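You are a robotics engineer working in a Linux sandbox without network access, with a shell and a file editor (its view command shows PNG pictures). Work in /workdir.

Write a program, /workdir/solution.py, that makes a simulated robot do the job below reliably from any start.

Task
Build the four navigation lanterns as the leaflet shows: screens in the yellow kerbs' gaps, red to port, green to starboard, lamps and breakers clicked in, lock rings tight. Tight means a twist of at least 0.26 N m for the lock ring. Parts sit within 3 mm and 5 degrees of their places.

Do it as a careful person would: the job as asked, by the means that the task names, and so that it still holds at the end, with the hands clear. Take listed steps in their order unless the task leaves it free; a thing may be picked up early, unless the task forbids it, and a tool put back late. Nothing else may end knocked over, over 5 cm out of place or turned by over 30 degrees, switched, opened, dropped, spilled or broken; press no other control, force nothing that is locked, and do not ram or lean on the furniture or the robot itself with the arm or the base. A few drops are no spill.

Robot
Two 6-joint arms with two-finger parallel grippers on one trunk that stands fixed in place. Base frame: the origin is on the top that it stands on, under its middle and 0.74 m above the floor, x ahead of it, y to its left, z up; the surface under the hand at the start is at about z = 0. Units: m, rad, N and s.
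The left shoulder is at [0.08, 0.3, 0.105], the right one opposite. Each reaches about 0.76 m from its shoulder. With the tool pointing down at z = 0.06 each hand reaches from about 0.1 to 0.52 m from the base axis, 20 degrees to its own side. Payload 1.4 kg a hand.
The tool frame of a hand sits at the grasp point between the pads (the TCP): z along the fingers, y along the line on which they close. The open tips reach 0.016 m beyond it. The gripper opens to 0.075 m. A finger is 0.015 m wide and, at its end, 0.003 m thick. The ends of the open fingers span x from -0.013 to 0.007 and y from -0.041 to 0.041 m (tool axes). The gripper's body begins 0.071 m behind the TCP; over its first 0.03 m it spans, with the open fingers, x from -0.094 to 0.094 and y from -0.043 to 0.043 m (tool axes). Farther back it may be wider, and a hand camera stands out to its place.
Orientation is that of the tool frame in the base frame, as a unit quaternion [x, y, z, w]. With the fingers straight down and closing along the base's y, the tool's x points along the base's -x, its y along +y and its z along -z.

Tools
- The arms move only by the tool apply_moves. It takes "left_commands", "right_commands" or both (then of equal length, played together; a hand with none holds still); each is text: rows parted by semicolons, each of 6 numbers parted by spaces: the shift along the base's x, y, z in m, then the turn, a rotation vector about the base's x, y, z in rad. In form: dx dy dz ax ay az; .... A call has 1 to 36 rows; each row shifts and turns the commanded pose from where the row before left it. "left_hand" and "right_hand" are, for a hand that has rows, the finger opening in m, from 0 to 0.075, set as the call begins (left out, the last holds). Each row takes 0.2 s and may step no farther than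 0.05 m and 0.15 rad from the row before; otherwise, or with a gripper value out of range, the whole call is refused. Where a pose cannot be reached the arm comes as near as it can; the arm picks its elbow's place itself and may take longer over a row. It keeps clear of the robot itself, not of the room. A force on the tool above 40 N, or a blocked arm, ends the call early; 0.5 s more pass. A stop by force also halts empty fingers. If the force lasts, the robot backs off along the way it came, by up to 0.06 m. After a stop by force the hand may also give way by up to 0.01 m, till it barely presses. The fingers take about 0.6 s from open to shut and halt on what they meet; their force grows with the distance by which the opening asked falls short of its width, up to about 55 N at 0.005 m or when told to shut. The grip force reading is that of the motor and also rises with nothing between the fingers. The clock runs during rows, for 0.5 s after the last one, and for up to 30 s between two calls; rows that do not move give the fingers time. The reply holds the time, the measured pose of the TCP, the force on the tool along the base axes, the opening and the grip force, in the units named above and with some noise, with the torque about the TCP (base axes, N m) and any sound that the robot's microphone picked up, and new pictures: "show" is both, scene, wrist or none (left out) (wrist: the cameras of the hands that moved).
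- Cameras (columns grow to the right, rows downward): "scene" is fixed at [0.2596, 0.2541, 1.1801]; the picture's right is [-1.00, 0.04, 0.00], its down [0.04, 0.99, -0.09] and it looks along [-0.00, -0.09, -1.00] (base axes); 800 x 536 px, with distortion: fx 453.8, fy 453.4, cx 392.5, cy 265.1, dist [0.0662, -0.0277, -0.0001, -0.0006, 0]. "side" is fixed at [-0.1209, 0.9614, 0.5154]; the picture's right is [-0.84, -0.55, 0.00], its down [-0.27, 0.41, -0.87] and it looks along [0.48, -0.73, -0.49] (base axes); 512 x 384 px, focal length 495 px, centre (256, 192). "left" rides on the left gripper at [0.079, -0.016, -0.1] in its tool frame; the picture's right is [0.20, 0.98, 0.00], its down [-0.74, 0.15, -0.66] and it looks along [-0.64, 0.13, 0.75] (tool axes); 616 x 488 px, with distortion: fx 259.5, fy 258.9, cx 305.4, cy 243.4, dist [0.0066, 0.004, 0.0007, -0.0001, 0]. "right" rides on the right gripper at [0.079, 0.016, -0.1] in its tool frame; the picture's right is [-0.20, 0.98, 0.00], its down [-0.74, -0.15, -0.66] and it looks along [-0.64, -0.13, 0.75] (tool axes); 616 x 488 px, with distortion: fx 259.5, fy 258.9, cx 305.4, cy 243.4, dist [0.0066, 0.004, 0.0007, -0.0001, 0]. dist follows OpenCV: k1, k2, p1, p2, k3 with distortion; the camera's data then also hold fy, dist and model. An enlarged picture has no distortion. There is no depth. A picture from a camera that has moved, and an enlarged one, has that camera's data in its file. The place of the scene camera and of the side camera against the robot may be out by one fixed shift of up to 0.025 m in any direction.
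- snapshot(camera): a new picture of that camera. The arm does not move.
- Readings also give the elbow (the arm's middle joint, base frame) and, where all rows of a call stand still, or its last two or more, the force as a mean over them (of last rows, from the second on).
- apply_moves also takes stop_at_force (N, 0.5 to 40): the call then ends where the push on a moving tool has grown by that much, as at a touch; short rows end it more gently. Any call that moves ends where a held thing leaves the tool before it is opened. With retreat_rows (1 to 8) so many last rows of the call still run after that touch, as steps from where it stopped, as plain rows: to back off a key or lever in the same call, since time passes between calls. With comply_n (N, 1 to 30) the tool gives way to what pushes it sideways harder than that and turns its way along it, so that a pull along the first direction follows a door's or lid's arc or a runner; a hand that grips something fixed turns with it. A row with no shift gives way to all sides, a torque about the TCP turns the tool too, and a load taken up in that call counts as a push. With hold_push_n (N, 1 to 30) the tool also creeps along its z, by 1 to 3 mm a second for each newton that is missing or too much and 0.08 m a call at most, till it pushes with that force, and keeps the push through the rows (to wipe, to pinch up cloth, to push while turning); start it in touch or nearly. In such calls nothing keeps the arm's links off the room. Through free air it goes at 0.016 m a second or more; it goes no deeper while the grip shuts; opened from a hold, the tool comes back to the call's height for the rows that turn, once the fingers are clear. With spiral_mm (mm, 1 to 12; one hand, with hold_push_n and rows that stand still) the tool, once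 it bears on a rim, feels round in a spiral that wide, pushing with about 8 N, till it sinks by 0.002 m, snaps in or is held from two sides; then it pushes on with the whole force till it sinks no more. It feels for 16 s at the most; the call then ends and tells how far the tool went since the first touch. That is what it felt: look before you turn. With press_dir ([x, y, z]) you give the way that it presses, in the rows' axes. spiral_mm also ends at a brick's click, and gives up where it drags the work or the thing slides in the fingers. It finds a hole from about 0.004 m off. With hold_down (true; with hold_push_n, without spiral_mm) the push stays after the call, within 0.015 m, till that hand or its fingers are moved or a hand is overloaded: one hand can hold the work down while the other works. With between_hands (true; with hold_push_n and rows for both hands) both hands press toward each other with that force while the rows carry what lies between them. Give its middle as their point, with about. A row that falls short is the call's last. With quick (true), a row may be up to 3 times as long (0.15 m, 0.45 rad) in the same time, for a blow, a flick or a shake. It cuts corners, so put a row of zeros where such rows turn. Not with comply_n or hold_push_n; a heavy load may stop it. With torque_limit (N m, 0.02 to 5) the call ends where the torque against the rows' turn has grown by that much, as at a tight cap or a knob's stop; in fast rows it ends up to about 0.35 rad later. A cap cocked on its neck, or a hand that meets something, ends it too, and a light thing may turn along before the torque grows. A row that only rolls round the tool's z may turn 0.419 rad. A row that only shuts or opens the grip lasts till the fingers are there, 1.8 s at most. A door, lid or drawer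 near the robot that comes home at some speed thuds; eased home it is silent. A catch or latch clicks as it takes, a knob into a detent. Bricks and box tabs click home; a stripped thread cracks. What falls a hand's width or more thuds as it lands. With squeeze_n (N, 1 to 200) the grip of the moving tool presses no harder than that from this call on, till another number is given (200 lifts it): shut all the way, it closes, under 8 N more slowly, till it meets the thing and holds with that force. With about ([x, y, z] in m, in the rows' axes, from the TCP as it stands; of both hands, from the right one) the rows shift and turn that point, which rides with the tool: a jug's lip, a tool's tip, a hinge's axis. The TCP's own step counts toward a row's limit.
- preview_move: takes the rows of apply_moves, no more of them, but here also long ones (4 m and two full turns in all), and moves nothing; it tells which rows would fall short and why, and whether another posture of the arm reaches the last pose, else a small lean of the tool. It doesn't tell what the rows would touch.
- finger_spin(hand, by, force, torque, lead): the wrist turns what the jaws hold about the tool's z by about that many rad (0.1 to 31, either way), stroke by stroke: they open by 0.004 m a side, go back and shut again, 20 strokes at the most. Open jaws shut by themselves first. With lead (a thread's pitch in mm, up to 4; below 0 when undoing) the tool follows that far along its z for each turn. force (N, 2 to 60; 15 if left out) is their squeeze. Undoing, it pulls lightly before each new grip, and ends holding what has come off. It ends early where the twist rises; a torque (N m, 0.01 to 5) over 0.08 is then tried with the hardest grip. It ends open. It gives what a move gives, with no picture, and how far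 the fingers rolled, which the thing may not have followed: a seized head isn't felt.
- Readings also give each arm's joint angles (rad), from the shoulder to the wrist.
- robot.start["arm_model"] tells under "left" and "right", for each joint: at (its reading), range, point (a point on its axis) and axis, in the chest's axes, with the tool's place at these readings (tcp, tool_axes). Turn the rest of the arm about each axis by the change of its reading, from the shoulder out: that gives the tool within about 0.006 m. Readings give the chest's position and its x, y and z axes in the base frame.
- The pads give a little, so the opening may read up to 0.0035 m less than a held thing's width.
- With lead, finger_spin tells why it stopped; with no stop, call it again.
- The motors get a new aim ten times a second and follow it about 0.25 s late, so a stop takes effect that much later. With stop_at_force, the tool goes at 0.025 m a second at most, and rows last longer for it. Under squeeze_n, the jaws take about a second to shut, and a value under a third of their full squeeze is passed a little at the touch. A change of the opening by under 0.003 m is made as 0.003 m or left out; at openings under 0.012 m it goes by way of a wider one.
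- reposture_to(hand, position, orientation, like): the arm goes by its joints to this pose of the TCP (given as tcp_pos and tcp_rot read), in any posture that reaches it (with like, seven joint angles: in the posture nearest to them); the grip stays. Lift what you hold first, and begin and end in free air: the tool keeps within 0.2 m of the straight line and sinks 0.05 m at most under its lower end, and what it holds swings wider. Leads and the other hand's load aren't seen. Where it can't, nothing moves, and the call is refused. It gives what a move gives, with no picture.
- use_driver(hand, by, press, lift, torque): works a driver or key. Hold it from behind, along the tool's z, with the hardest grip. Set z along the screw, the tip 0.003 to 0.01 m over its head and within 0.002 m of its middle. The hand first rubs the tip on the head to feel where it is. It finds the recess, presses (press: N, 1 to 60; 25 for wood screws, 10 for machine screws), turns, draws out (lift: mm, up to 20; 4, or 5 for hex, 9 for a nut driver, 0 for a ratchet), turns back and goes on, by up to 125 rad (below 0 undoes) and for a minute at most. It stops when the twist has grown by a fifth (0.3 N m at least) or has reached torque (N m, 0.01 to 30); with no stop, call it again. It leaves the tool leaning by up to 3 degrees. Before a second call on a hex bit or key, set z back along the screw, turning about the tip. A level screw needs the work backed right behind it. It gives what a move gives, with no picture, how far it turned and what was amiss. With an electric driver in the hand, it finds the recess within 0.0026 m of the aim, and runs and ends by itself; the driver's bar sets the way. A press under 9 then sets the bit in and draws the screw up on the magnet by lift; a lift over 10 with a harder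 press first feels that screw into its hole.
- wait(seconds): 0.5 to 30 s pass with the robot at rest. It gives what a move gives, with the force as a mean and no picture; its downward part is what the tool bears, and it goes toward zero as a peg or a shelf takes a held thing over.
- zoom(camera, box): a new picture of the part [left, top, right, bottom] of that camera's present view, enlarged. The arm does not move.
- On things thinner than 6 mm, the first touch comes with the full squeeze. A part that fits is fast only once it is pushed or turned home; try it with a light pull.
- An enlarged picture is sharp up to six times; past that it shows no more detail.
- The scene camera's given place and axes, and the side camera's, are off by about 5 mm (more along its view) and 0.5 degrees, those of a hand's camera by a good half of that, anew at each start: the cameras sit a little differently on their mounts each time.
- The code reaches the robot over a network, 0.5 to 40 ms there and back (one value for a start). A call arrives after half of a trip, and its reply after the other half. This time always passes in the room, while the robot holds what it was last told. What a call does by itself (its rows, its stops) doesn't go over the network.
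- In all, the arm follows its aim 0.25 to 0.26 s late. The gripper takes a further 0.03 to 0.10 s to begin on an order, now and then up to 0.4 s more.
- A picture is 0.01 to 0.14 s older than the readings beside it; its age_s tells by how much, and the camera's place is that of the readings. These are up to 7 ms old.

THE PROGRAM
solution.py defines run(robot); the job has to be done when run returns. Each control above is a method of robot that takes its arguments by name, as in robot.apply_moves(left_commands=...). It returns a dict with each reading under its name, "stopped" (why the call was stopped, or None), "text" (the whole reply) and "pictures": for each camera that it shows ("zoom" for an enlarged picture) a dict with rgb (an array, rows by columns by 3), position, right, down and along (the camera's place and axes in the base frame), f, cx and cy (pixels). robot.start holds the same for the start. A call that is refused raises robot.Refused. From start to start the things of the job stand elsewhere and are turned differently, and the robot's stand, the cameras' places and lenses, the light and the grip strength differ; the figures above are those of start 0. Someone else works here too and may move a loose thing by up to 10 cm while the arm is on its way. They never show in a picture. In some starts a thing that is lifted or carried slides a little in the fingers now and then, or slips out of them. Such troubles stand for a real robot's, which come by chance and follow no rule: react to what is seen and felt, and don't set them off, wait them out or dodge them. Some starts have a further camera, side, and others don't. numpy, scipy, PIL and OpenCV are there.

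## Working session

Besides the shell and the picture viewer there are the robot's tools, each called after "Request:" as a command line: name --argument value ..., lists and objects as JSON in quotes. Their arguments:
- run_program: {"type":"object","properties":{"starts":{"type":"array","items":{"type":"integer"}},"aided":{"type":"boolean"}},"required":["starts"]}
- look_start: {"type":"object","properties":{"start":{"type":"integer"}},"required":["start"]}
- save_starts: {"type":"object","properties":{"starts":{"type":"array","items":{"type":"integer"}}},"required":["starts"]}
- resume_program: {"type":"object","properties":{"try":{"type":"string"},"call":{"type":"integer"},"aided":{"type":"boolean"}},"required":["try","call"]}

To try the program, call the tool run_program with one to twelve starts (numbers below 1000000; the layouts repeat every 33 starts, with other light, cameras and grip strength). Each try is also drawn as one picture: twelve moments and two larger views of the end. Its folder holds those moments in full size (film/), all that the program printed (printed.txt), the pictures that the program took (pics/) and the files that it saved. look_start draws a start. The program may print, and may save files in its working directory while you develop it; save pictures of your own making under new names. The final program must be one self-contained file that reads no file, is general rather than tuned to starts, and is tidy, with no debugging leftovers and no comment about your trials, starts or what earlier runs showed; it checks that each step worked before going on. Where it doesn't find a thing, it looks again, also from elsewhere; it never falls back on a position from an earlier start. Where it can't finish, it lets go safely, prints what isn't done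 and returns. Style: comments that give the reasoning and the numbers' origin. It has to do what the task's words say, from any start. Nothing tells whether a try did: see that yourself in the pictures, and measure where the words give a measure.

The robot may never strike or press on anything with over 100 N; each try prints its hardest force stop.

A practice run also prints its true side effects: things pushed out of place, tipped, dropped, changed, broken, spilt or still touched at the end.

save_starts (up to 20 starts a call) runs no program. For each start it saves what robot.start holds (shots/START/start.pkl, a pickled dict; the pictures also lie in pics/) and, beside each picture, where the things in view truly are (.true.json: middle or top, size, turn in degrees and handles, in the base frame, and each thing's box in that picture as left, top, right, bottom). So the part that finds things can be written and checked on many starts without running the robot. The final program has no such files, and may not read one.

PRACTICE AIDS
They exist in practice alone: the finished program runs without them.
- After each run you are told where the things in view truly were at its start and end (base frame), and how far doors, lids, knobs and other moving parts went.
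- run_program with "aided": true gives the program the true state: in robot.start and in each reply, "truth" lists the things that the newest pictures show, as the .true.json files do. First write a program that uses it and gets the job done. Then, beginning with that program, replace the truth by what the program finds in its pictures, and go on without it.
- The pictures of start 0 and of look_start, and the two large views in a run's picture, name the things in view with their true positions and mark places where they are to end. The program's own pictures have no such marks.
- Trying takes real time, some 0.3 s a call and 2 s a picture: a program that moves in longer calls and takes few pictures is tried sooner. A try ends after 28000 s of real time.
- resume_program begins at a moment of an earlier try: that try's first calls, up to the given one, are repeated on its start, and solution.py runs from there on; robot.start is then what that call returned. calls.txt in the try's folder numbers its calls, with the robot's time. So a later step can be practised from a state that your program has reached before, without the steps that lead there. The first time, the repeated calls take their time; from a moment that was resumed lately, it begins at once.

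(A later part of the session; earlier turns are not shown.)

View /workdir/runs/019_start68/film/05_602s.png

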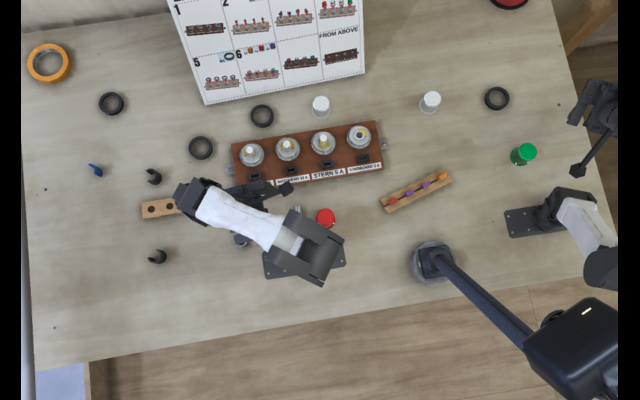

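```bash
cd /workdir && cat build.py ed.py && cat src/a_base.py src/b_vision.py src/c_models.py
```

```text
import glob,sys
src=''.join(open(f).read() for f in sorted(glob.glob('/workdir/src/[a-y]_*.py')))
for f in sys.argv[1:]: src+='\n\n'+open(f).read()
open('/workdir/solution.py','w').write(src)
compile(src,'solution.py','exec')
def sub(path, old, new):
    path='/workdir/src/'+path if '/' not in path and path[1]=='_' else path
    s=open(path).read(); assert s.count(old)==1,(path,old,s.count(old)); open(path,'w').write(s.replace(old,new))
def between(path, a, b, new):
    path='/workdir/src/'+path if '/' not in path and path[1]=='_' else path
    s=open(path).read(); i=s.index(a); j=s.index(b,i) if b else len(s); open(path,'w').write(s[:i]+new+s[j:])
"""Builds the four navigation lanterns in the leaflet's order: lamps, screens, lenses, lock rings, breakers.

The arms' readings are some millimetres and degrees off, and the fits leave under a millimetre of play. So every
pose comes from fitting a wire model to the edges in a picture: the scene camera finds the bar and the parts,
views of the bar calibrate each arm, and before each fit the hand's camera sees the held part and its seat together.

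Poses are 4 x 4 matrices, in metres. The world frame is the base frame as the scene camera sees it, with z = 0 on
the bench.
"""
import itertools

import cv2
import numpy as np
from scipy.optimize import least_squares
from scipy.spatial.transform import Rotation

MM = 1e-3
DEG = np.pi / 180
UP = np.array([0.0, 0.0, 1.0])


class Trouble(Exception):
    """A step did not work; the caller may look again and repeat it."""


class NoWay(Trouble):
    """A move was not begun."""


class Stopped(Trouble):
    """A move ended early."""


# ------------------------------------------------------------------------------------------------------- poses

def shift(x=0.0, y=0.0, z=0.0):
    T = np.eye(4)
    T[:3, 3] = x, y, z
    return T


def turn(axis, angle):
    """A turn about the x (0), y (1) or z (2) axis; an array of angles gives an array of turns."""
    T = np.zeros(np.shape(angle) + (4, 4))
    i, j = (axis + 1) % 3, (axis + 2) % 3
    T[..., axis, axis] = T[..., 3, 3] = 1
    T[..., i, i] = T[..., j, j] = np.cos(angle)
    T[..., j, i] = np.sin(angle)
    T[..., i, j] = -T[..., j, i]
    return T


def pose_of(six):
    """The pose with a shift six[:3] and a rotation vector six[3:]."""
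    T = shift(*six[:3])
    T[:3, :3] = cv2.Rodrigues(np.array(six[3:], float))[0]
    return T


def six_of(T):
    return np.r_[T[:3, 3], Rotation.from_matrix(T[:3, :3]).as_rotvec()]


def inv(T):
    return np.linalg.inv(T)


def carry(T, points):
    """Points given in the frame T, in the outer frame; an array of frames carries them once each."""
    points = np.asarray(points)
    return points @ np.swapaxes(T[..., :3, :3], -1, -2) + (T[..., None, :3, 3] if points.ndim > 1 else T[..., :3, 3])


def step_between(A, B):
    """Shift and rotation vector, along the outer axes, that take pose A to pose B."""
    return np.r_[B[:3, 3] - A[:3, 3], Rotation.from_matrix(B[:3, :3] @ A[:3, :3].T).as_rotvec()]


def stepped(T, six):
    S = pose_of(np.r_[0, 0, 0, six[3:]]) @ T
    S[..., :3, 3] = T[..., :3, 3] + six[:3]
    return S


def raised(T, height):
    return shift(z=height) @ T


def line_between(A, B, pace):
    """Poses from A (left out) to B, `pace` metres apart; a turn counts by its arc 0.15 m from the axis."""
    step = step_between(A, B)
    count = 1 + int(max(np.linalg.norm(step[:3]), 0.15 * np.linalg.norm(step[3:])) / pace)
    return [stepped(A, step * (k + 1) / count) for k in range(count)]


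def unit(v):
    return v / np.maximum(np.linalg.norm(v, axis=-1, keepdims=True), 1e-12)


def wrap(angle):
    return (angle + np.pi) % (2 * np.pi) - np.pi


def heading_of(v):
    return np.arctan2(v[..., 1], v[..., 0])


def lean_of(T):
    """The angle between a pose's z axis and the vertical."""
    return np.arccos(np.clip(T[..., 2, 2], -1, 1))


# -------------------------------------------------------------------------------------------------- kinematics
# Both arms are the same chain (lengths and limits from robot.start["arm_model"]): yaw, three parallel pitch
# joints, a sideways tilt and a roll. The TCP lies 44 mm beside the roll axis. All functions also take arrays.

FOOT = {'left': np.array([0.06, 0.3, 0.0]), 'right': np.array([0.06, -0.3, 0.0])}
SHOULDER_OUT, SHOULDER_UP = 0.02, 0.105
UPPER_ARM, FOREARM, FOREARM_BEND, WRIST_LINK = 0.264, np.hypot(0.245, 0.06), np.arctan2(0.06, 0.245), 0.074
WRIST_IN_TOOL = np.array([-0.044, 0.0, -0.1662])
JOINT_LOW = np.array([-2.583, -1.536, 0.035, -1.536, -1.536, -2.059]) + 0.033  # the joints stop short of their ranges
JOINT_HIGH = np.array([2.583, 2.059, 3.054, 1.536, 1.536, 2.059]) - 0.033
DOWN = np.diag([-1.0, 1.0, -1.0, 1.0])


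def pitch_of(q):
    return q[..., 1:4].sum(axis=-1) - np.pi


def link_points(q):
    """Shoulder, elbow, wrist pitch joint and wrist centre, from the arm's foot."""
    upper, fore, pitch = q[..., 1], q[..., 1] + q[..., 2] - np.pi / 2 - FOREARM_BEND, pitch_of(q)
    out = np.stack([SHOULDER_OUT + 0 * upper, UPPER_ARM * np.sin(upper), FOREARM * np.cos(fore),
                    -WRIST_LINK * np.sin(pitch)], axis=-1).cumsum(axis=-1)
    up = np.stack([SHOULDER_UP + 0 * upper, UPPER_ARM * np.cos(upper), -FOREARM * np.sin(fore),
                   -WRIST_LINK * np.cos(pitch)], axis=-1).cumsum(axis=-1)
    return np.stack([out * np.cos(q[..., :1]), out * np.sin(q[..., :1]), up], axis=-1)


def forward(q):
    """The tool's pose from the arm's foot."""
    T = turn(2, q[..., 0]) @ turn(1, pitch_of(q)) @ turn(0, q[..., 4]) @ turn(2, q[..., 5]) @ DOWN
    T[..., :3, 3] = link_points(q)[..., 3, :] - T[..., :3, :3] @ WRIST_IN_TOOL
    return T


def arm_plane_joints(out, up, pitch):
    """The three pitch joints, elbow up, for a wrist centre at (out, up); NaN where the arm is too short."""
    out, up = out - SHOULDER_OUT + WRIST_LINK * np.sin(pitch), up - SHOULDER_UP + WRIST_LINK * np.cos(pitch)
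    span = np.hypot(out, up)
    span = np.where((span > 0.03) & (span < UPPER_ARM + FOREARM), span, np.nan)
    shoulder = np.arctan2(out, up) - np.arccos((UPPER_ARM ** 2 + span ** 2 - FOREARM ** 2) / (2 * UPPER_ARM * span))
    elbow = np.pi + FOREARM_BEND - np.arccos((UPPER_ARM ** 2 + FOREARM ** 2 - span ** 2) / (2 * UPPER_ARM * FOREARM))
    return shoulder, elbow, pitch + np.pi - shoulder - elbow


def inverse(T):
    """The joint angles for a tool pose from the arm's foot."""
    wrist = carry(T, WRIST_IN_TOOL)
    yaw = heading_of(wrist)
    M = turn(2, -yaw) @ T @ DOWN
    pitch, roll = np.arctan2(M[..., 0, 2], M[..., 2, 2]), np.arctan2(M[..., 1, 0], M[..., 1, 1])
    in_plane = arm_plane_joints(np.hypot(wrist[..., 0], wrist[..., 1]), wrist[..., 2], pitch)
    return np.stack([yaw, *in_plane, -np.arcsin(np.clip(M[..., 1, 2], -1, 1)), roll], axis=-1)


def slack_of(q):
    """How far (rad) a posture is from the nearest joint limit and from a stretched elbow; below 0 if beyond."""
    slack = np.minimum(q - JOINT_LOW, JOINT_HIGH - q).min(axis=-1)
    return np.nan_to_num(np.minimum(slack, (q[..., 2] - FOREARM_BEND - 0.3) / 3), nan=-1.0)


def sag_levers(q):
    """How far (m, level) the weight beyond each joint hangs out from it; the links sag in proportion."""
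    in_plane = q * [0, 1, 1, 1, 1, 1]
    shoulder, elbow, knuckle, _ = np.moveaxis(link_points(in_plane)[..., 0], -1, 0)
    out, aside, _ = np.moveaxis(carry(forward(in_plane), [-0.035, 0.0, -0.11]), -1, 0)
    return np.stack([0 * out, knuckle - shoulder, out - elbow, out - knuckle, -aside * np.cos(pitch_of(q)), 0 * out],
                    axis=-1)


def joint_distance(a, b):
    """A measure (rad) of how far the tool turns and travels between two postures."""
    change = b - a
    return max(np.linalg.norm([change[0], change[1:4].sum(), change[4], change[5]]), 1.5 * np.abs(change[:3]).max())


def joint_path(postures, pace):
    """Postures about `pace` apart along straight lines through the given ones."""
    legs = [np.linspace(a, b, 2 + int(joint_distance(a, b) / pace))[1:] for a, b in zip(postures, postures[1:])]
    return np.vstack([postures[0], *legs])


# -------------------------------------------------------------------------------------------------- wire models

def segment(a, b, spacing):
    a, b = np.array(a, float), np.array(b, float)
    count = max(2, int(np.linalg.norm(b - a) / spacing))
    share = (np.arange(count)[:, None] + 1) / (count + 1)
    return a + (b - a) * share, np.tile(unit(b - a), (count, 1))


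def arc(radius, z, spacing, first=0.0, last=2 * np.pi):
    count = max(3, int(radius * (last - first) / spacing))
    a = first + (last - first) * (np.arange(count) + 0.5) / count
    return np.c_[radius * np.cos(a), radius * np.sin(a), np.full(count, z)], np.c_[-np.sin(a), np.cos(a), 0 * a]


def rectangle(x0, x1, y0, y1, z, spacing):
    corners = [(x0, y0, z), (x1, y0, z), (x1, y1, z), (x0, y1, z)]
    return joined([segment(corners[i], corners[(i + 1) % 4], spacing) for i in range(4)])


def joined(edges):
    return tuple(np.concatenate(column) for column in zip(*edges))


class Tube:
    """A tube round the z axis (sizes in mm), or the piece of one within `half` degrees of the x axis."""

    def __init__(self, inner, outer, bottom, top, half=180.0, rims='bt'):
        self.inner, self.outer, self.bottom, self.top = inner * MM, outer * MM, bottom * MM, top * MM
        self.half, self.rims = half * DEG, rims

    def contains(self, P, margin):
        r = np.hypot(P[..., 0], P[..., 1])
        inside = (r < self.outer + margin) & (P[..., 2] > self.bottom - margin) & (P[..., 2] < self.top + margin)
        if self.inner:
            inside &= r > self.inner - margin
        if self.half < np.pi:
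            inside &= np.abs(np.arctan2(P[..., 1], P[..., 0])) < self.half + margin / self.outer
        return inside

    def edges(self, eye, spacing):
        radii = [self.outer, self.inner] if self.inner else [self.outer]
        heights = [z for z, rim in ((self.bottom, 'b'), (self.top, 't')) if rim in self.rims]
        found = [arc(r, z, spacing, -self.half, self.half) for r in radii for z in heights]
        uprights = []
        if np.hypot(eye[0], eye[1]) > self.outer:
            spread = np.arccos(self.outer / np.hypot(eye[0], eye[1]))
            uprights = [(self.outer, a) for a in wrap(heading_of(eye) + np.array([-spread, spread]))
                        if abs(a) <= self.half]
        if self.half < np.pi:
            uprights += list(itertools.product(radii, (-self.half, self.half)))
            for a, z in itertools.product((-self.half, self.half), heights):
                found.append(segment(*[(r * np.cos(a), r * np.sin(a), z) for r in radii], spacing))
        for r, a in uprights:
            found.append(segment(*[(r * np.cos(a), r * np.sin(a), z) for z in (self.bottom, self.top)], spacing))
        return found

    def hull(self):
        return np.vstack([arc(self.outer, z, self.outer / 3, -self.half, self.half)[0]
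                          for z in (self.bottom, self.top)])

    def pieces(self):
        """Convex pieces that make up the solid, each given by its corners."""
        if not self.inner:
            return self.hull()[None]
        cuts = np.linspace(-self.half, self.half, 2 + int(self.half / (12 * DEG)))
        return np.array([[(r * np.cos(a), r * np.sin(a), z) for a in pair for r in (self.inner, self.outer)
                          for z in (self.bottom, self.top)] for pair in zip(cuts, cuts[1:])])


class Block:
    """A box centred on the z axis, its edges rounded off (sizes in mm)."""

    def __init__(self, depth, width, bottom, top, rounding=0.0):
        self.x, self.y, self.bottom, self.top = depth / 2 * MM, width / 2 * MM, bottom * MM, top * MM
        self.middle = np.array([0, 0, self.bottom + self.top]) / 2
        self.rounding = rounding * MM
        self.core = np.array([self.x, self.y, (self.top - self.bottom) / 2]) - self.rounding

    def contains(self, P, margin):
        beyond = np.abs(P - self.middle) - self.core
        depth = np.linalg.norm(np.maximum(beyond, 0), axis=-1) + np.minimum(beyond.max(axis=-1), 0)
        return depth < self.rounding + margin

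    def edges(self, eye, spacing):
        found = []
        for along, signs in itertools.product(np.eye(3), itertools.product((-1, 1), repeat=2)):
            corner = np.insert(signs, along.argmax(), 0)
            at = self.middle + corner * self.core
            grazing = unit(np.cross(along, eye - at))  # an outline runs where the line of sight grazes the rounding
            outward = next((n for n in (grazing, -grazing) if (n * corner >= 0).all()), unit(corner))
            found.append(segment(*(at + self.rounding * outward + end * along * self.core for end in (-1, 1)), spacing))
        return found

    def hull(self):
        return np.array(list(itertools.product((-self.x, self.x), (-self.y, self.y), (self.bottom, self.top))))

    def pieces(self):
        return self.hull()[None]


def sight_lines(P, eye, reach):
    """Points along the lines of sight from P toward the eye, closest together near P."""
    steps = np.linspace(0.15, 1, 24) ** 2 * reach
    return P[:, None] + unit(eye - P)[:, None] * steps[None, :, None]


class Shape:
    """A rigid thing made of tubes and blocks. Its origin is the middle of its underside, z is its axis."""

    def __init__(self, *solids):
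        self.solids = solids
        self.hull = np.vstack([solid.hull() for solid in solids])
        self.height = self.hull[:, 2].max()
        self.middle = (self.hull.min(axis=0) + self.hull.max(axis=0)) / 2
        self.radius = np.hypot(self.hull[:, 0], self.hull[:, 1]).max()

    def contains(self, P, margin):
        return np.any([solid.contains(P, margin) for solid in self.solids], axis=0)

    def wires(self, eye):
        """Points and tangents of the edges seen from `eye`, and the colour step across them (None: any)."""
        P, T = joined([edge for solid in self.solids for edge in solid.edges(eye, 1.6 * MM)])
        seen = ~self.contains(sight_lines(P, eye, 0.06), -0.15 * MM).any(axis=1)
        return P[seen], T[seen], None


# ----------------------------------------------------------------------------------------------------- pictures

class View:
    """One picture with its camera's pose (x right, y down, z along the view)."""

    def __init__(self, picture, camera='scene'):
        self.camera, self.rgb = camera, np.asarray(picture['rgb'])
        self.size = np.array(self.rgb.shape[1::-1])
        self.pose = shift(*picture['position'])
        axes = np.array([picture['right'], picture['down'], picture['along']]).T
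        self.pose[:3, :3] = Rotation.from_matrix(axes).as_matrix()
        self.focal = np.array([picture['f'], picture.get('fy') or picture['f']])
        self.centre = np.array([picture['cx'], picture['cy']]) - 0.5  # cx, cy count from the picture's corner
        self.dist = picture.get('dist')
        self.covered = np.zeros(self.rgb.shape[:2], np.uint8)
< truncated lines 348-403 >
...R_NEAREST) > 0
        colours = cv2.warpAffine(piece.rgb, M, tuple(self.size), borderMode=cv2.BORDER_REPLICATE)[inside]
        gain = np.median((self.rgb[inside] + 1.0) / (colours + 1.0), axis=0)
        self.rgb[inside] = np.minimum(colours * gain, 255)
        return inside

    def smooth(self, blur):
        if blur not in self._smooth:
            self._smooth[blur] = cv2.GaussianBlur(self.rgb.astype(np.float32), (0, 0), blur)
        return self._smooth[blur]

    def sample(self, pixels, blur=1.0):
        """Colours at a two-dimensional array of pixel places."""
        pixels = pixels.astype(np.float32)
        return cv2.remap(self.smooth(blur), pixels[..., 0], pixels[..., 1], cv2.INTER_LINEAR,
                         borderMode=cv2.BORDER_REPLICATE)

    def scale_at(self, point):
        """Pixels to the metre at a point."""
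        return self.focal[0] / max((point - self.pose[:3, 3]) @ self.pose[:3, 2], 0.02)


def outline_in(view, shape, T, hidden=None):
    """A shape's visible edge points: in its own frame, as pixels, their normals in the picture, colour steps."""
    P, tangents, steps = shape.wires(carry(inv(T), view.pose[:3, 3]))
    W = carry(T, P)
    pixels = view.project(W)
    along = unit(view.project(carry(T, P + 1e-4 * tangents)) - pixels)
    keep = view.shows(pixels)
    if hidden is not None and keep.any():
        keep[keep] = ~hidden(sight_lines(W[keep], view.pose[:3, 3], 0.09)).any(axis=1)
    return P[keep], pixels[keep], np.c_[along[:, 1], -along[:, 0]][keep], None if steps is None else steps[keep]


def edge_strength(change, steps):
    """How strongly a colour change looks like the edge; rows of `change` belong to rows of `steps`."""
    if steps is None:
        return np.linalg.norm(change, axis=-1)
    return (change * steps[:, None]).sum(axis=-1)


def nearest_edges(view, pixels, normals, steps, reach):
    """For each point, how far along its normal the best edge lies (pixels) and how strong that is."""
    offsets = np.arange(-np.ceil(reach) - 1, np.ceil(reach) + 1.1, 0.5)
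    colours = view.sample(pixels[:, None] + normals[:, None] * offsets[None, :, None], 1.0)
    strength = edge_strength(colours[:, 2:] - colours[:, :-2], steps)
    before, here, after = strength[:, :-2], strength[:, 1:-1], strength[:, 2:]
    offsets = offsets[2:-2]
    # A weak edge where the model expects one counts for as much as a strong one at the end of the search.
    merit = np.where((here >= before) & (here >= after), np.maximum(here, 0), 0) ** 0.5 / (1 + (offsets / reach) ** 2)
    best = merit.argmax(axis=1)
    row = np.arange(len(pixels))
    a, b, c = before[row, best], here[row, best], after[row, best]
    found = merit[row, best] > 0
    return offsets[best] + found * 0.25 * (a - c) / np.minimum(a - 2 * b + c, -1e-6), np.where(found, b, 0)


class Fit:
    """A fitted pose, the share of the model's edges found in the pictures, and how well each axis is known."""

    def __init__(self, pose, support, count=0, information=None):
        self.pose, self.support, self.count, self.information = pose, support, count, information


def fit_pose(views, shape, start, frame, sigma, reaches, hidden=None, expected=None):
    """Moves a shape from `start` until its edges lie on the pictures' edges.

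    The pose is expected within `sigma` (three shifts, three turns, along and about the axes of `frame`) of
    `expected`. `reaches` are the search distances of the successive passes in metres at the shape.
    """
    expected = start if expected is None else expected
    local = inv(frame) @ expected
    x = six_of(inv(frame) @ start @ inv(local))
    stiffness = np.diag(np.asarray(sigma, float) ** -2)
    support, count, information = 0.0, 0, np.zeros((6, 6))
    for reach in reaches:
        T = frame @ pose_of(x) @ local
        rows, gaps, weights, widths, limits = [], [], [], [], []
        for view in views:
            P, pixels, normals, steps = outline_in(view, shape, T, hidden)
            if len(P) < 5:
                continue
            W = carry(T, P)
            scale = view.scale_at(np.median(W, axis=0))
            span = float(np.clip(reach * scale, 2.0, 40.0))
            gap, strength = nearest_edges(view, pixels, normals, steps, span)
            moves = [frame @ pose_of(x + 1e-5 * axis) @ local for axis in np.eye(6)]
            rows.append(np.array([((view.project(carry(M, P)) - pixels) * normals).sum(axis=1) / 1e-5
                                  for M in moves]).T)
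            gaps.append(gap)
            weights.append(np.clip((strength - 1.5) / 5, 0, 1))  # grain alone gives steps of about 1.5 grey levels
            widths.append(np.full(len(P), max(span / 4, 0.5)))
            limits.append(np.full(len(P), max(0.3 * MM * scale, 1.2)))
        if not rows:
            return Fit(T, 0.0, 0, information)
        J, gap, weight, width = (np.concatenate(column) for column in (rows, gaps, weights, widths))
        dx = np.zeros(6)
        for _ in range(6):
            # Neighbouring points err alike, so each counts as if it were good to 1.5 pixels only.
            w = weight / (1 + ((gap - J @ dx) / width) ** 2) / 1.5 ** 2
            information = J.T * w @ J
            dx = np.linalg.solve(information + stiffness, J.T * w @ gap - stiffness @ x)
        x = x + dx
        count = len(gap)
        support = float(np.mean(np.minimum(2 * weight, 1) * (np.abs(gap - J @ dx) < np.concatenate(limits))))
    return Fit(frame @ pose_of(x) @ local, support, count, information)


def shift_scores(view, shape, T, span, hidden=None):
    """Slides a shape's outline over the picture by up to `span` pixels; gives the shifts and how well each fits."""
    P, pixels, normals, steps = outline_in(view, shape, T, hidden)
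    if len(P) < 10:
        return np.zeros((1, 2)), np.zeros(1)
    stride = float(np.clip(np.round(span / 10), 1, 3))
    pick = np.linspace(0, len(P) - 1, min(len(P), 160 if span < 50 else 400)).astype(int)
    pixels, normals, steps = pixels[pick], normals[pick], None if steps is None else steps[pick]
    line = np.arange(-int(span / stride), int(span / stride) + 1) * stride
    slides = np.array([s for s in itertools.product(line, line) if np.hypot(*s) <= span + 1])
    at = pixels[:, None] + slides[None]
    across = normals[:, None] * stride
    strength = edge_strength(view.sample(at + across, stride) - view.sample(at - across, stride), steps)
    return slides, (strength / (np.abs(strength) + 15)).mean(axis=0)  # saturates: many edges beat a few bright ones


def best_shift(view, shape, T, reach, hidden=None):
    """The best score and pixel shift of a shape's outline within `reach` (m)."""
    slides, scores = shift_scores(view, shape, T, min(reach * view.scale_at(T[:3, 3]), 100), hidden)
    return float(scores.max()), slides[scores.argmax()]


def likely_shifts(view, shape, T, span, count):
    """The best few pixel shifts of a shape's outline that lie well apart."""
    slides, scores = shift_scores(view, shape, T, span)
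    for _ in range(count):
        best = slides[scores.argmax()]
        scores[np.linalg.norm(slides - best, axis=1) < span / 5] = -np.inf
        yield best


def slid(view, T, pixels, point, level=True):
    """The pose T shifted so that `point` moves by `pixels` in the picture: level, or else square to the view."""
    axes = np.eye(3)[:2] if level else view.pose[:3, :2].T
    J = np.array([view.project(point + 1e-3 * axis) - view.project(point) for axis in axes]).T / 1e-3
    return shift(*(np.linalg.solve(J, pixels) @ axes)) @ T


# ------------------------------------------------------------------------------------------- the bar and its parts
# Sizes in mm, measured with these same edge fits from many sides. The bar's frame lies on the bench midway between
# the lanterns: x points away from the labels, y toward port.

BOARD_TOP, FOOT_TOP, NECK_TOP, COLLAR_TOP, HOLDER_TOP = 18 * MM, 25.7 * MM, 35.8 * MM, 41.2 * MM, 29.9 * MM
BOARD = (-89 * MM, 39 * MM, -184 * MM, 184 * MM)
STATION_Y = np.array([135, 45, -45, -135]) * MM  # port, masthead, stern, starboard
HOLDER_X = -56 * MM
# Each yellow kerb's middle and half width; a screen stands opposite, with 4 degrees of play at either end.
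KERBS = np.array([(56.25, 52.1), (0, 108.2), (180, 63.2), (-56.25, 52.1)]) * DEG

LAMP = Shape(Tube(0, 7.5, 0, 16.4, rims='b'), Tube(0, 8.95, 16.4, 40.9), Tube(0, 7.9, 40.9, 42, rims='t'))
WIDE_SCREEN, MEDIUM_SCREEN, NARROW_SCREEN = (Shape(Tube(12.9, 16.85, 0, 36, half)) for half in (123.7, 112.5, 67.5))
LENS = Shape(Tube(0, 24.1, 0, 2.6), Tube(0, 21, 2.6, 47.9, rims='t'), Tube(0, 19, 47.9, 50, rims='t'))
RING = Shape(Tube(26.2, 28.85, 0, 11, rims='b'), Tube(21.8, 28.85, 11, 14.2, rims='t'))
BREAKER = Shape(Block(2, 15, 0, 9.1), Block(8, 20, 8.3, 33.7, rounding=0.55))


class Bar:
    """The bar's edges, each with the colour step from outside to inside, and the parts that stand on it."""

    PALE, YELLOW, BLACK = np.array([0, 0.6, 0.8]), np.array([0.45, 0.35, -0.82]), np.array([-0.9, 0.1, 0.4])
    BRIGHT, BROWN = np.full(3, 0.577), np.array([0, -0.8, -0.6])
    ANY, FAR, NEAR = 0, 1, -1  # a top rim is an outline only on its far side, a bottom rim on its near side

    def __init__(self):
        edges = [(rectangle(*BOARD, BOARD_TOP, 8 * MM), self.BROWN, self.FAR)]
        for y, (middle, half) in zip(STATION_Y, KERBS):
            holder = (HOLDER_X - 9 * MM, HOLDER_X + 9 * MM, -15 * MM, 15 * MM)
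            kerb = (middle - half, middle + half)
            for (P, T), step, side in (
                    (rectangle(-85.5 * MM, -70.4 * MM, -42 * MM, 42 * MM, BOARD_TOP, 3.5 * MM), self.PALE, self.ANY),
                    (arc(29.9 * MM, BOARD_TOP, 4 * MM), self.PALE, self.NEAR),
                    (arc(29.9 * MM, FOOT_TOP, 4 * MM), self.PALE, self.FAR),
                    (arc(24.5 * MM, NECK_TOP, 5 * MM), self.BRIGHT, self.ANY),
                    (arc(8.25 * MM, COLLAR_TOP, 2.5 * MM), -self.BRIGHT, self.ANY),
                    (arc(12 * MM, COLLAR_TOP, 2.5 * MM, *kerb), -self.YELLOW, self.ANY),
                    (arc(17 * MM, COLLAR_TOP, 2.5 * MM, *kerb), self.YELLOW, self.FAR),
                    (rectangle(*holder, HOLDER_TOP, 3 * MM), self.BLACK, self.FAR),
                    (rectangle(*holder, BOARD_TOP, 3 * MM), self.BLACK, self.NEAR)):
                edges.append(((P + [0, y, 0], T), step, side))
        self.points, self.tangents = joined([edge for edge, _, _ in edges])
        self.steps = np.concatenate([np.tile(step, (len(edge[0]), 1)) for edge, step, _ in edges])
        self.sides = np.concatenate([np.full(len(edge[0]), side) for edge, _, side in edges])
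        self.lantern = Shape(Tube(0, 29.9, 0, FOOT_TOP / MM), Tube(0, 24.5, 0, NECK_TOP / MM),
                             Tube(8.25, 12, 0, COLLAR_TOP / MM))
        self.holder = Block(18, 30, 0, HOLDER_TOP / MM)

    def contains(self, P, margin):
        """Whether points lie in a lantern's base or a breaker's holder."""
        nearest = STATION_Y[np.clip(np.round((STATION_Y[0] - P[..., 1]) / 0.09), 0, 3).astype(int)]
        Q = P - nearest[..., None] * [0, 1, 0]
        return self.lantern.contains(Q, margin) | self.holder.contains(Q - [HOLDER_X, 0, 0], margin)

    def wires(self, eye):
        outward = np.c_[self.tangents[:, 1], -self.tangents[:, 0], np.zeros(len(self.points))]
        facing = (outward * unit(eye - self.points)).sum(axis=1)
        seen = (self.sides == self.ANY) | (self.sides * facing < -0.05)
        seen[seen] = ~self.contains(sight_lines(self.points[seen], eye, 0.04), -0.5 * MM).any(axis=1)
        return self.points[seen], self.tangents[seen], self.steps[seen]


# ---------------------------------------------------------------------------------------------------- the hand
# In the tool's frame. A finger is a wedge: its front edge runs straight at x = 7 mm, its tip is a 10 mm flat at
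# z = 16 mm, and its back slopes up to the slide. Rows: z, x of the back, thickness (mm).

FINGER = np.array([(16, -3, 3), (-10, -22, 7), (-35, -44, 18), (-52, -75, 25), (-57, -94, 25), (-75, -94, 25)]) * MM
FINGER_FRONT = 7 * MM
PAD = np.array([2.0, 0.0, 12.0]) * MM  # the fingers toe in a little, so they grip here, close to the tips
FULLY_OPEN = 0.075
SLIDE = np.array(list(itertools.product((-0.094, 0.01), (-0.043, 0.043), (-0.09, -0.062))))
CAMERA_CUBE = np.array([0.081, 0.0, -0.102])


def finger_pieces(opening):
    """The fingers and the slide as convex pieces, each given by its corners."""
    pieces = [SLIDE]
    for side, k in itertools.product((-1, 1), range(len(FINGER) - 1)):
        pieces.append(np.array([(x, side * (opening / 2 + y), z) for z, back, thick in FINGER[k:k + 2]
                                for x, y in ((FINGER_FRONT, 0), (FINGER_FRONT, thick), (back, 0), (back, thick / 2))]))
    return pieces


def in_fingers(P, opening, margin):
    """Whether points (tool frame) lie in a finger."""
    z, out = P[..., 2], np.abs(P[..., 1]) - opening / 2
    back, thick = (np.interp(-z, -FINGER[:, 0], FINGER[:, k]) for k in (1, 2))
    return ((z < FINGER[0, 0] + margin) & (P[..., 0] < FINGER_FRONT + margin) & (P[..., 0] > back - margin)
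            & (out > -margin) & (out < thick + margin))


def hand_balls(side):
    """Balls that outline the shut hand: x, y, z, radius, and how far each moves in y as the opening grows."""
    balls = []
    for z in np.array([16, 8, 0, -10, -22, -35, -45, -57]) * MM:
        back, thick = (np.interp(-z, -FINGER[:, 0], FINGER[:, k]) for k in (1, 2))
        for sign, x in itertools.product((-1, 1), np.linspace(back, FINGER_FRONT, 2 + int(-back / 0.02))):
            balls += [(x, 0, z, 0, sign / 2), (x, sign * thick, z, 0, sign / 2)]
    balls += [(x, y, -0.07, 0.01, 0) for x in np.linspace(-0.086, 0.002, 5) for y in (-0.035, -0.012, 0.012, 0.035)]
    balls += [(-0.044, 0, -0.11, 0.04, 0), (*WRIST_IN_TOOL, 0.06, 0)]
    camera = CAMERA_CUBE + [0, -0.016 if side == 'left' else 0.016, 0]
    balls += [(*(camera * [share, share, 1] - [0, 0, 0.008]), 0.008, 0) for share in (0.2, 0.45, 0.7)]
    balls = np.array(balls + [(*camera, 0.02, 0)])
    balls[:, 3] += 0.03 * np.linalg.norm(balls[:, :3] - PAD, axis=1)  # the outline is less sure far from the pads
    return balls


HAND_BALLS = {side: hand_balls(side) for side in FOOT}


class OpenFingertips:
    """The outline of the fully open fingers' ends, dark against whatever lies behind them."""

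    def __init__(self):
        outline = np.array([(7, 51.9, -28), (7, 44.3, -10), (7, 40.3, 15.6), (7, 37.5, 16), (-3, 37.5, 15.2),
                            (-16, 38.6, -2)]) * MM
        one = joined([segment(a, b, (0.3 if i == 2 else 1.5) * MM)
                      for i, (a, b) in enumerate(zip(outline, outline[1:]))])
        self.points, self.tangents = joined([one, (one[0] * [1, -1, 1], one[1] * [-1, 1, -1])])

    def wires(self, eye):
        return self.points, self.tangents, np.tile(-Bar.BRIGHT, (len(self.points), 1))
```

```bash
cd /workdir && cat src/d_arm.py
```

```text
# ---------------------------------------------------------------------------------------------------- the arms

class Rig:
    """The robot and its latest readings."""

    def __init__(self, robot):
        self.robot, self.readings = robot, dict(robot.start)
        self.snapped = False  # whether the microphone has heard a part click home

    def call(self, control, **arguments):
        reply = getattr(self.robot, control)(**arguments)
        self.readings.update(reply)
        self.snapped |= any(line.startswith('heard') and 'snap' in line for line in reply['text'].splitlines())
        if DEBUG: heard(reply)
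        return reply

    def picture(self, camera, box=None):
        if box is None:
            return View(self.call('snapshot', camera=camera)['pictures'][camera], camera)
        return View(self.call('zoom', camera=camera, box=[int(round(edge)) for edge in box])['pictures']['zoom'], camera)


def zoom_box(view, points, least):
    """A box of the picture's own proportions round some points, at least 1/`least` of the picture wide."""
    pixels = view.project(points)
    low, high = pixels.min(axis=0), pixels.max(axis=0)
    size = view.size * np.clip(((high - low) / view.size).max() * 1.25, 1 / least, 1)
    corner = np.clip((low + high - size) / 2, 0, view.size - size)
    return np.r_[corner, corner + size]


FOLDED = np.array([-0.7, 2.3, 0.9, 0, 0])  # all joints but the first: the fingers 0.21 m out and 0.14 m up
UNFOLDED = np.array([0.25, 1.45, 1.15, 0, 0])  # 0.33 m out and as high, with the elbow ahead of the foot
JOINT_STIFFNESS = np.array([80, 80, 80, 40, 40, 15])  # N m/rad, from the motors' torques against their lags


class Arm:
    """One arm with a model of how its readings err. Poses handed in and out are true poses in the world."""

    # The model: joint offsets, sag (rad a metre of lever), the foot's pose, the camera's pose about the fingertips.
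    OFFSETS, SAG, STAND, CAMERA = slice(0, 6), slice(6, 12), slice(12, 18), slice(18, 24)
    USUAL = np.r_[np.zeros(6), 0, 0.04, 0.03, 0.15, 0.15, 0, np.zeros(12)]
    SPREAD = np.r_[np.array([1, 1.5, 1.5, 3, 2, 2]) * DEG, 1e-4, 0.02, 0.03, 0.06, 0.06, 1e-4,
                   [15 * MM] * 3, 0.4 * DEG, 0.4 * DEG, 1 * DEG, [0.3 * MM] * 3, [0.4 * DEG] * 3]
    TIPS = shift(z=0.016)
    ROW_SHIFT, ROW_TURN = 0.045, 0.14  # a little under what one row may step

    def __init__(self, rig, side):
        self.rig, self.side, self.other = rig, side, None
        self.errors = self.USUAL.copy()
        self.sightings = []  # read joint angles, and the camera's true pose at them
        self.rest = np.zeros(6)  # what the latest sighting adds to the model, till the arm travels on
        self.take_reading()
        self.aim = self.reading  # the commanded pose
        self.lead = np.zeros(6)  # how far the joints' aims have to lie beyond their goals, against friction
        self.opening = FULLY_OPEN
        self.held = None  # a Hold
        self.parked = self.turned_out(0.4)
        self.shunned = []  # tool poses that the robot refused, or at which a grip failed
        self.whole_view = View(rig.readings['pictures'][side])
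        self.given_mount = inv(shift(*FOOT[side]) @ self.aim) @ self.whole_view.pose
        self.mount = self.given_mount

    def turned_out(self, angle, posture=FOLDED):
        return np.r_[angle * np.sign(FOOT[self.side][1]), posture]

    def read(self, name):
        return self.rig.readings[f'{self.side}_{name}']

    def take_reading(self):
        """Notes the tool's pose from the arm's foot, as the motors tell it."""
        self.reading = shift(*(self.read('tcp_pos') - FOOT[self.side]))
        self.reading[:3, :3] = Rotation.from_quat(self.read('tcp_rot')).as_matrix()

    def joints(self):
        return inverse(self.reading)

    def stand(self, errors=None):
        return shift(*FOOT[self.side]) @ pose_of((self.errors if errors is None else errors)[self.STAND])

    def tool_at(self, q, errors=None):
        errors = self.errors if errors is None else errors
        return self.stand(errors) @ forward(q + errors[self.OFFSETS] + errors[self.SAG] * sag_levers(q))

    def camera_in_tool(self, errors=None):
        errors = self.errors if errors is None else errors
        return self.TIPS @ pose_of(errors[self.CAMERA]) @ inv(self.TIPS) @ self.mount

    def tool(self):
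        return stepped(self.tool_at(self.joints()), self.rest)

    def joints_for(self, T):
        """The readings at which the tool truly has the pose T; NaN if the arm is too short."""
        true = inverse(inv(self.stand()) @ stepped(T, -self.rest))
        q = true - self.errors[self.OFFSETS]
        for _ in range(2):
            q = true - self.errors[self.OFFSETS] - self.errors[self.SAG] * sag_levers(q)
        return q

    # ---- looking

    def look(self, points=None, most=4.0):
        """A picture from the hand: the whole view, or up to `most` times enlarged round some points."""
        box = None
        if points is not None:
            self.whole_view.pose = self.tool() @ self.camera_in_tool()
            box = zoom_box(self.whole_view, points, most)
        view = self.rig.picture(self.side, box)
        self.reading = shift(*-FOOT[self.side]) @ view.pose @ inv(self.given_mount)  # the arm may have crept on
        view.joints = self.joints()
        view.opening = self.read('gripper_width')
        self.place_view(view)
        return view

    def place_view(self, view):
        view.tool = stepped(self.tool_at(view.joints), self.rest)
        view.pose = view.tool @ self.camera_in_tool()

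    def cover_hand(self, view, with_load=True):
        for piece in finger_pieces(view.opening):
            view.cover(carry(view.tool, piece), 3)
        if self.held and with_load:
            view.cover(carry(view.tool @ self.held.pose, self.held.shape.hull), 5)

    def cover_body(self, view, q):
        """Marks the whole arm in some posture, and its foot plate, in another camera's view."""
        foot = self.stand()
        joints = [foot[:3, 3], *carry(foot, link_points(q))]
        for ends in zip(joints, joints[1:]):
            view.cover_balls(ends, 0.062)
        hand = carry(self.tool_at(q), HAND_BALLS[self.side][:, :3] + HAND_BALLS[self.side][:, 4:] * [0, self.opening, 0])
        view.cover_balls([*hand[:-4], *joints[-1] + 0.04 * np.r_[np.eye(3), -np.eye(3)]], 0.022)
        view.cover_balls(hand[-4:], 0.03)
        view.cover_balls(carry(foot, Block(72, 200, 0, 20).hull()), 0.012)

    def find_fingertips(self, views):
        """Corrects the camera's place on the hand from pictures of the open fingers."""
        tips = OpenFingertips()
        for view in views:
            view.pose, view.covered = self.mount, np.zeros_like(view.covered)
        _, pixels = max((best_shift(view, tips, np.eye(4), 9 * MM) for view in views), key=lambda found: found[0])
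        fit = fit_pose(views, tips, slid(views[0], np.eye(4), pixels, PAD, level=False), self.TIPS,
                       [5 * MM] * 3 + [0.2 * DEG] * 3, np.array([3, 2, 1, 0.5, 0.5]) * MM, expected=np.eye(4))
        if fit.support > 0.45:
            self.mount = inv(fit.pose) @ self.mount
        return fit.support > 0.45

    def learn(self, view, camera):
        """Refits the model with the camera's true pose at a picture."""
        self.sightings.append((view.joints, camera))
        ahead = shift(z=0.15)  # the bar is about this far from the camera; there the fits are good to 0.4 mm
        scale = np.r_[[0.4 * MM] * 3, [0.2 * DEG] * 3]

        def misfit(x):
            errors = self.USUAL + x * self.SPREAD
            eye = self.camera_in_tool(errors) @ ahead
            return np.concatenate([step_between(self.tool_at(q, errors) @ eye, seen @ ahead) / scale
                                   for q, seen in self.sightings] + [x])

        x = least_squares(misfit, (self.errors - self.USUAL) / self.SPREAD, loss='soft_l1', f_scale=2, max_nfev=8).x
        self.errors = self.USUAL + x * self.SPREAD
        self.take_sighting(view, camera)

    def take_sighting(self, view, camera):
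        self.rest = step_between(self.tool_at(view.joints), camera @ inv(self.camera_in_tool()))
        self.place_view(view)

    # ---- moving

    def commands(self, rows):
        return {f'{self.side}_commands': ';'.join(' '.join(f'{value:.6f}' for value in row) for row in rows)}

    def may_swing(self, goals):
        """Whether the robot, which keeps clear of itself by its own rules, would go through these postures."""
        path = joint_path([inverse(self.aim), *goals], 0.06)
        poses = forward(path[np.linspace(0, len(path) - 1, min(len(path), 37)).round().astype(int)])
        rows = [step_between(A, B) for A, B in zip(poses, poses[1:])]
        try:
            return 'fall short' not in self.rig.robot.preview_move(**self.commands(rows))['text']
        except self.rig.robot.Refused:
            return False

    def send(self, postures, pause=0, opening=None, **options):
        """Commands a path of postures, then `pause` rows at rest."""
        postures, rows = np.reshape(postures, (-1, 6)), []
        if np.isnan(postures).any():
            raise NoWay(f'the {self.side} arm does not reach that far')
        for aim in forward(np.clip(postures, JOINT_LOW - 0.015, JOINT_HIGH + 0.015)):
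            step = step_between(self.aim, aim)
            count = 1 + int(max(np.linalg.norm(step[:3]) / self.ROW_SHIFT, np.linalg.norm(step[3:]) / self.ROW_TURN))
            rows += [step / count] * count
            self.aim = aim
        rows += [np.zeros(6)] * pause
        if opening is not None:
            self.opening = options[f'{self.side}_hand'] = float(np.clip(opening, 0, FULLY_OPEN))
        for first in range(0, len(rows), 36):
            reply = self.rig.call('apply_moves', **self.commands(rows[first:first + 36]), **options)
            self.take_reading()
            if reply['stopped'] or 'out of reach' in reply['text']:
                self.aim, self.lead = self.reading, np.zeros(6)
                raise Stopped(f'the {self.side} arm stopped: {reply["stopped"] or "out of reach"}')

    def track_aim(self):
        """Corrects what is taken for the commanded pose by the reading of an arm at rest in free air.

        Rows are steps, and the robot drops what it can't reach of one. Friction accounts for a lag of up to 5 mm and
        0.7 degrees and averages out; the rest shows that the command has gone astray. Gives whether there is any.
        """
        lag, usual = step_between(self.aim, self.reading), np.repeat([5 * MM, 0.7 * DEG], 3)
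        astray = lag - np.clip(lag, -usual, usual)
        if DEBUG and astray.any(): print('   lag', self.side, s6(lag))
        self.aim = stepped(self.aim, 0.2 * lag + 0.8 * astray)
        return bool((np.abs(astray) > usual / 2).any())

    def follow(self, poses, **options):
        """One row, or more if it is far, to each pose."""
        self.send(self.joints_for(np.reshape(poses, (-1, 4, 4))) + self.lead, **options)

    def swing(self, goals, **options):
        """Goes straight in the joints' space through some sets of joint angles."""
        self.rest, self.lead = np.zeros(6), np.zeros(6)
        self.send(joint_path([inverse(self.aim), *goals], 0.13)[1:], pause=1, **options)
        if self.track_aim():
            self.send(goals[-1], pause=1)

    def learn_lag(self, q, share):
        self.lead = np.clip(self.lead + share * (q - self.joints()), -2.5 * DEG, 2.5 * DEG)

    def settle(self, T, tolerance, tries=4, **options):
        """Brings the tool to T in spite of friction and play, by always creeping up to it from the same side.

        That side is above, so the pitch joints lag just as they will on the way down from here.
        """
        q = self.joints_for(T)
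        run_up = 2 * (q - self.joints_for(raised(T, -2.5 * MM))) + np.array([0.6, 0, 0, 0, 0.7, 1.0]) * DEG
        if not self.lead.any():  # friction holds a joint back by 0.2 degrees
            self.lead = -0.2 * DEG * np.clip(np.nan_to_num(run_up) / (0.5 * DEG), -1, 1)
        for _ in range(tries):
            self.send([q + self.lead + share * run_up for share in (1, 1, 0.7, 0.45, 0.25, 0.1, 0, 0)], **options)
            miss = step_between(self.tool(), T)
            if np.hypot(*miss[:2]) < tolerance and abs(miss[2]) < 2 * tolerance:
                break
            self.learn_lag(q, 0.8)

    def glide(self, start, end):
        """Goes straight down, and learns from where it arrives how the joints lag. Gives the height that is left."""
        self.follow(line_between(start, end, 6 * MM), pause=1)
        left = self.height_over(end)
        if left < 4 * MM:  # friction doesn't hold the tool back farther than that; something else does
            self.learn_lag(self.joints_for(end), 0.9)
        return left

    def descend(self, T, rise, **options):
        """Settles over T and goes straight down to it. Gives the height that is left."""
        over, near = raised(T, rise), raised(T, 12 * MM)
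        self.follow(line_between(self.tool(), over, 0.02)[:-1], pause=0)
        self.settle(over, 1.5 * MM, tries=3, **options)
        if self.glide(over, near) < 8 * MM:
            self.follow(line_between(near, T, 4 * MM), pause=1)
        return self.height_over(T)

    def lift(self, height):
        """Goes straight up, as far as the arm can; the joints' lag changes sides, which costs about 6 mm."""
        top = raised(self.tool(), height + 6 * MM)
        for _ in range(2):
            way = [T for T in line_between(self.tool(), top, 0.01) if slack_of(self.joints_for(T)) > -0.01]
            self.follow(way, pause=1)
            if not way or self.height_over(way[-1]) > -12 * MM or not self.track_aim():
                break

    def height_over(self, T):
        return self.tool()[2, 3] - T[2, 3]

    def push(self, poses, forces):
        """Pushes with one force (N, a vector) after another from some poses: each joint is aimed off by its share."""
        q = self.joints_for(np.array(poses))
        levers = (forward(q[..., None, :] + 1e-5 * np.eye(6)) - forward(q)[..., None, :, :])[..., :3, 3] / 1e-5
        self.send(q + self.lead + (levers * np.array(forces)[:, None]).sum(axis=-1) / JOINT_STIFFNESS)

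    def still_holds(self):
        """Whether the part is still between the fingers; if not, it is forgotten."""
        if self.held and self.read('gripper_width') < 0.6 * self.held.width:
            self.held = None
        return self.held is not None

    def set_fingers(self, opening, squeeze=None):
        options = {} if squeeze is None else {'squeeze_n': squeeze}
        self.send([], pause=3, opening=opening, **options)
        return self.read('gripper_width')
```

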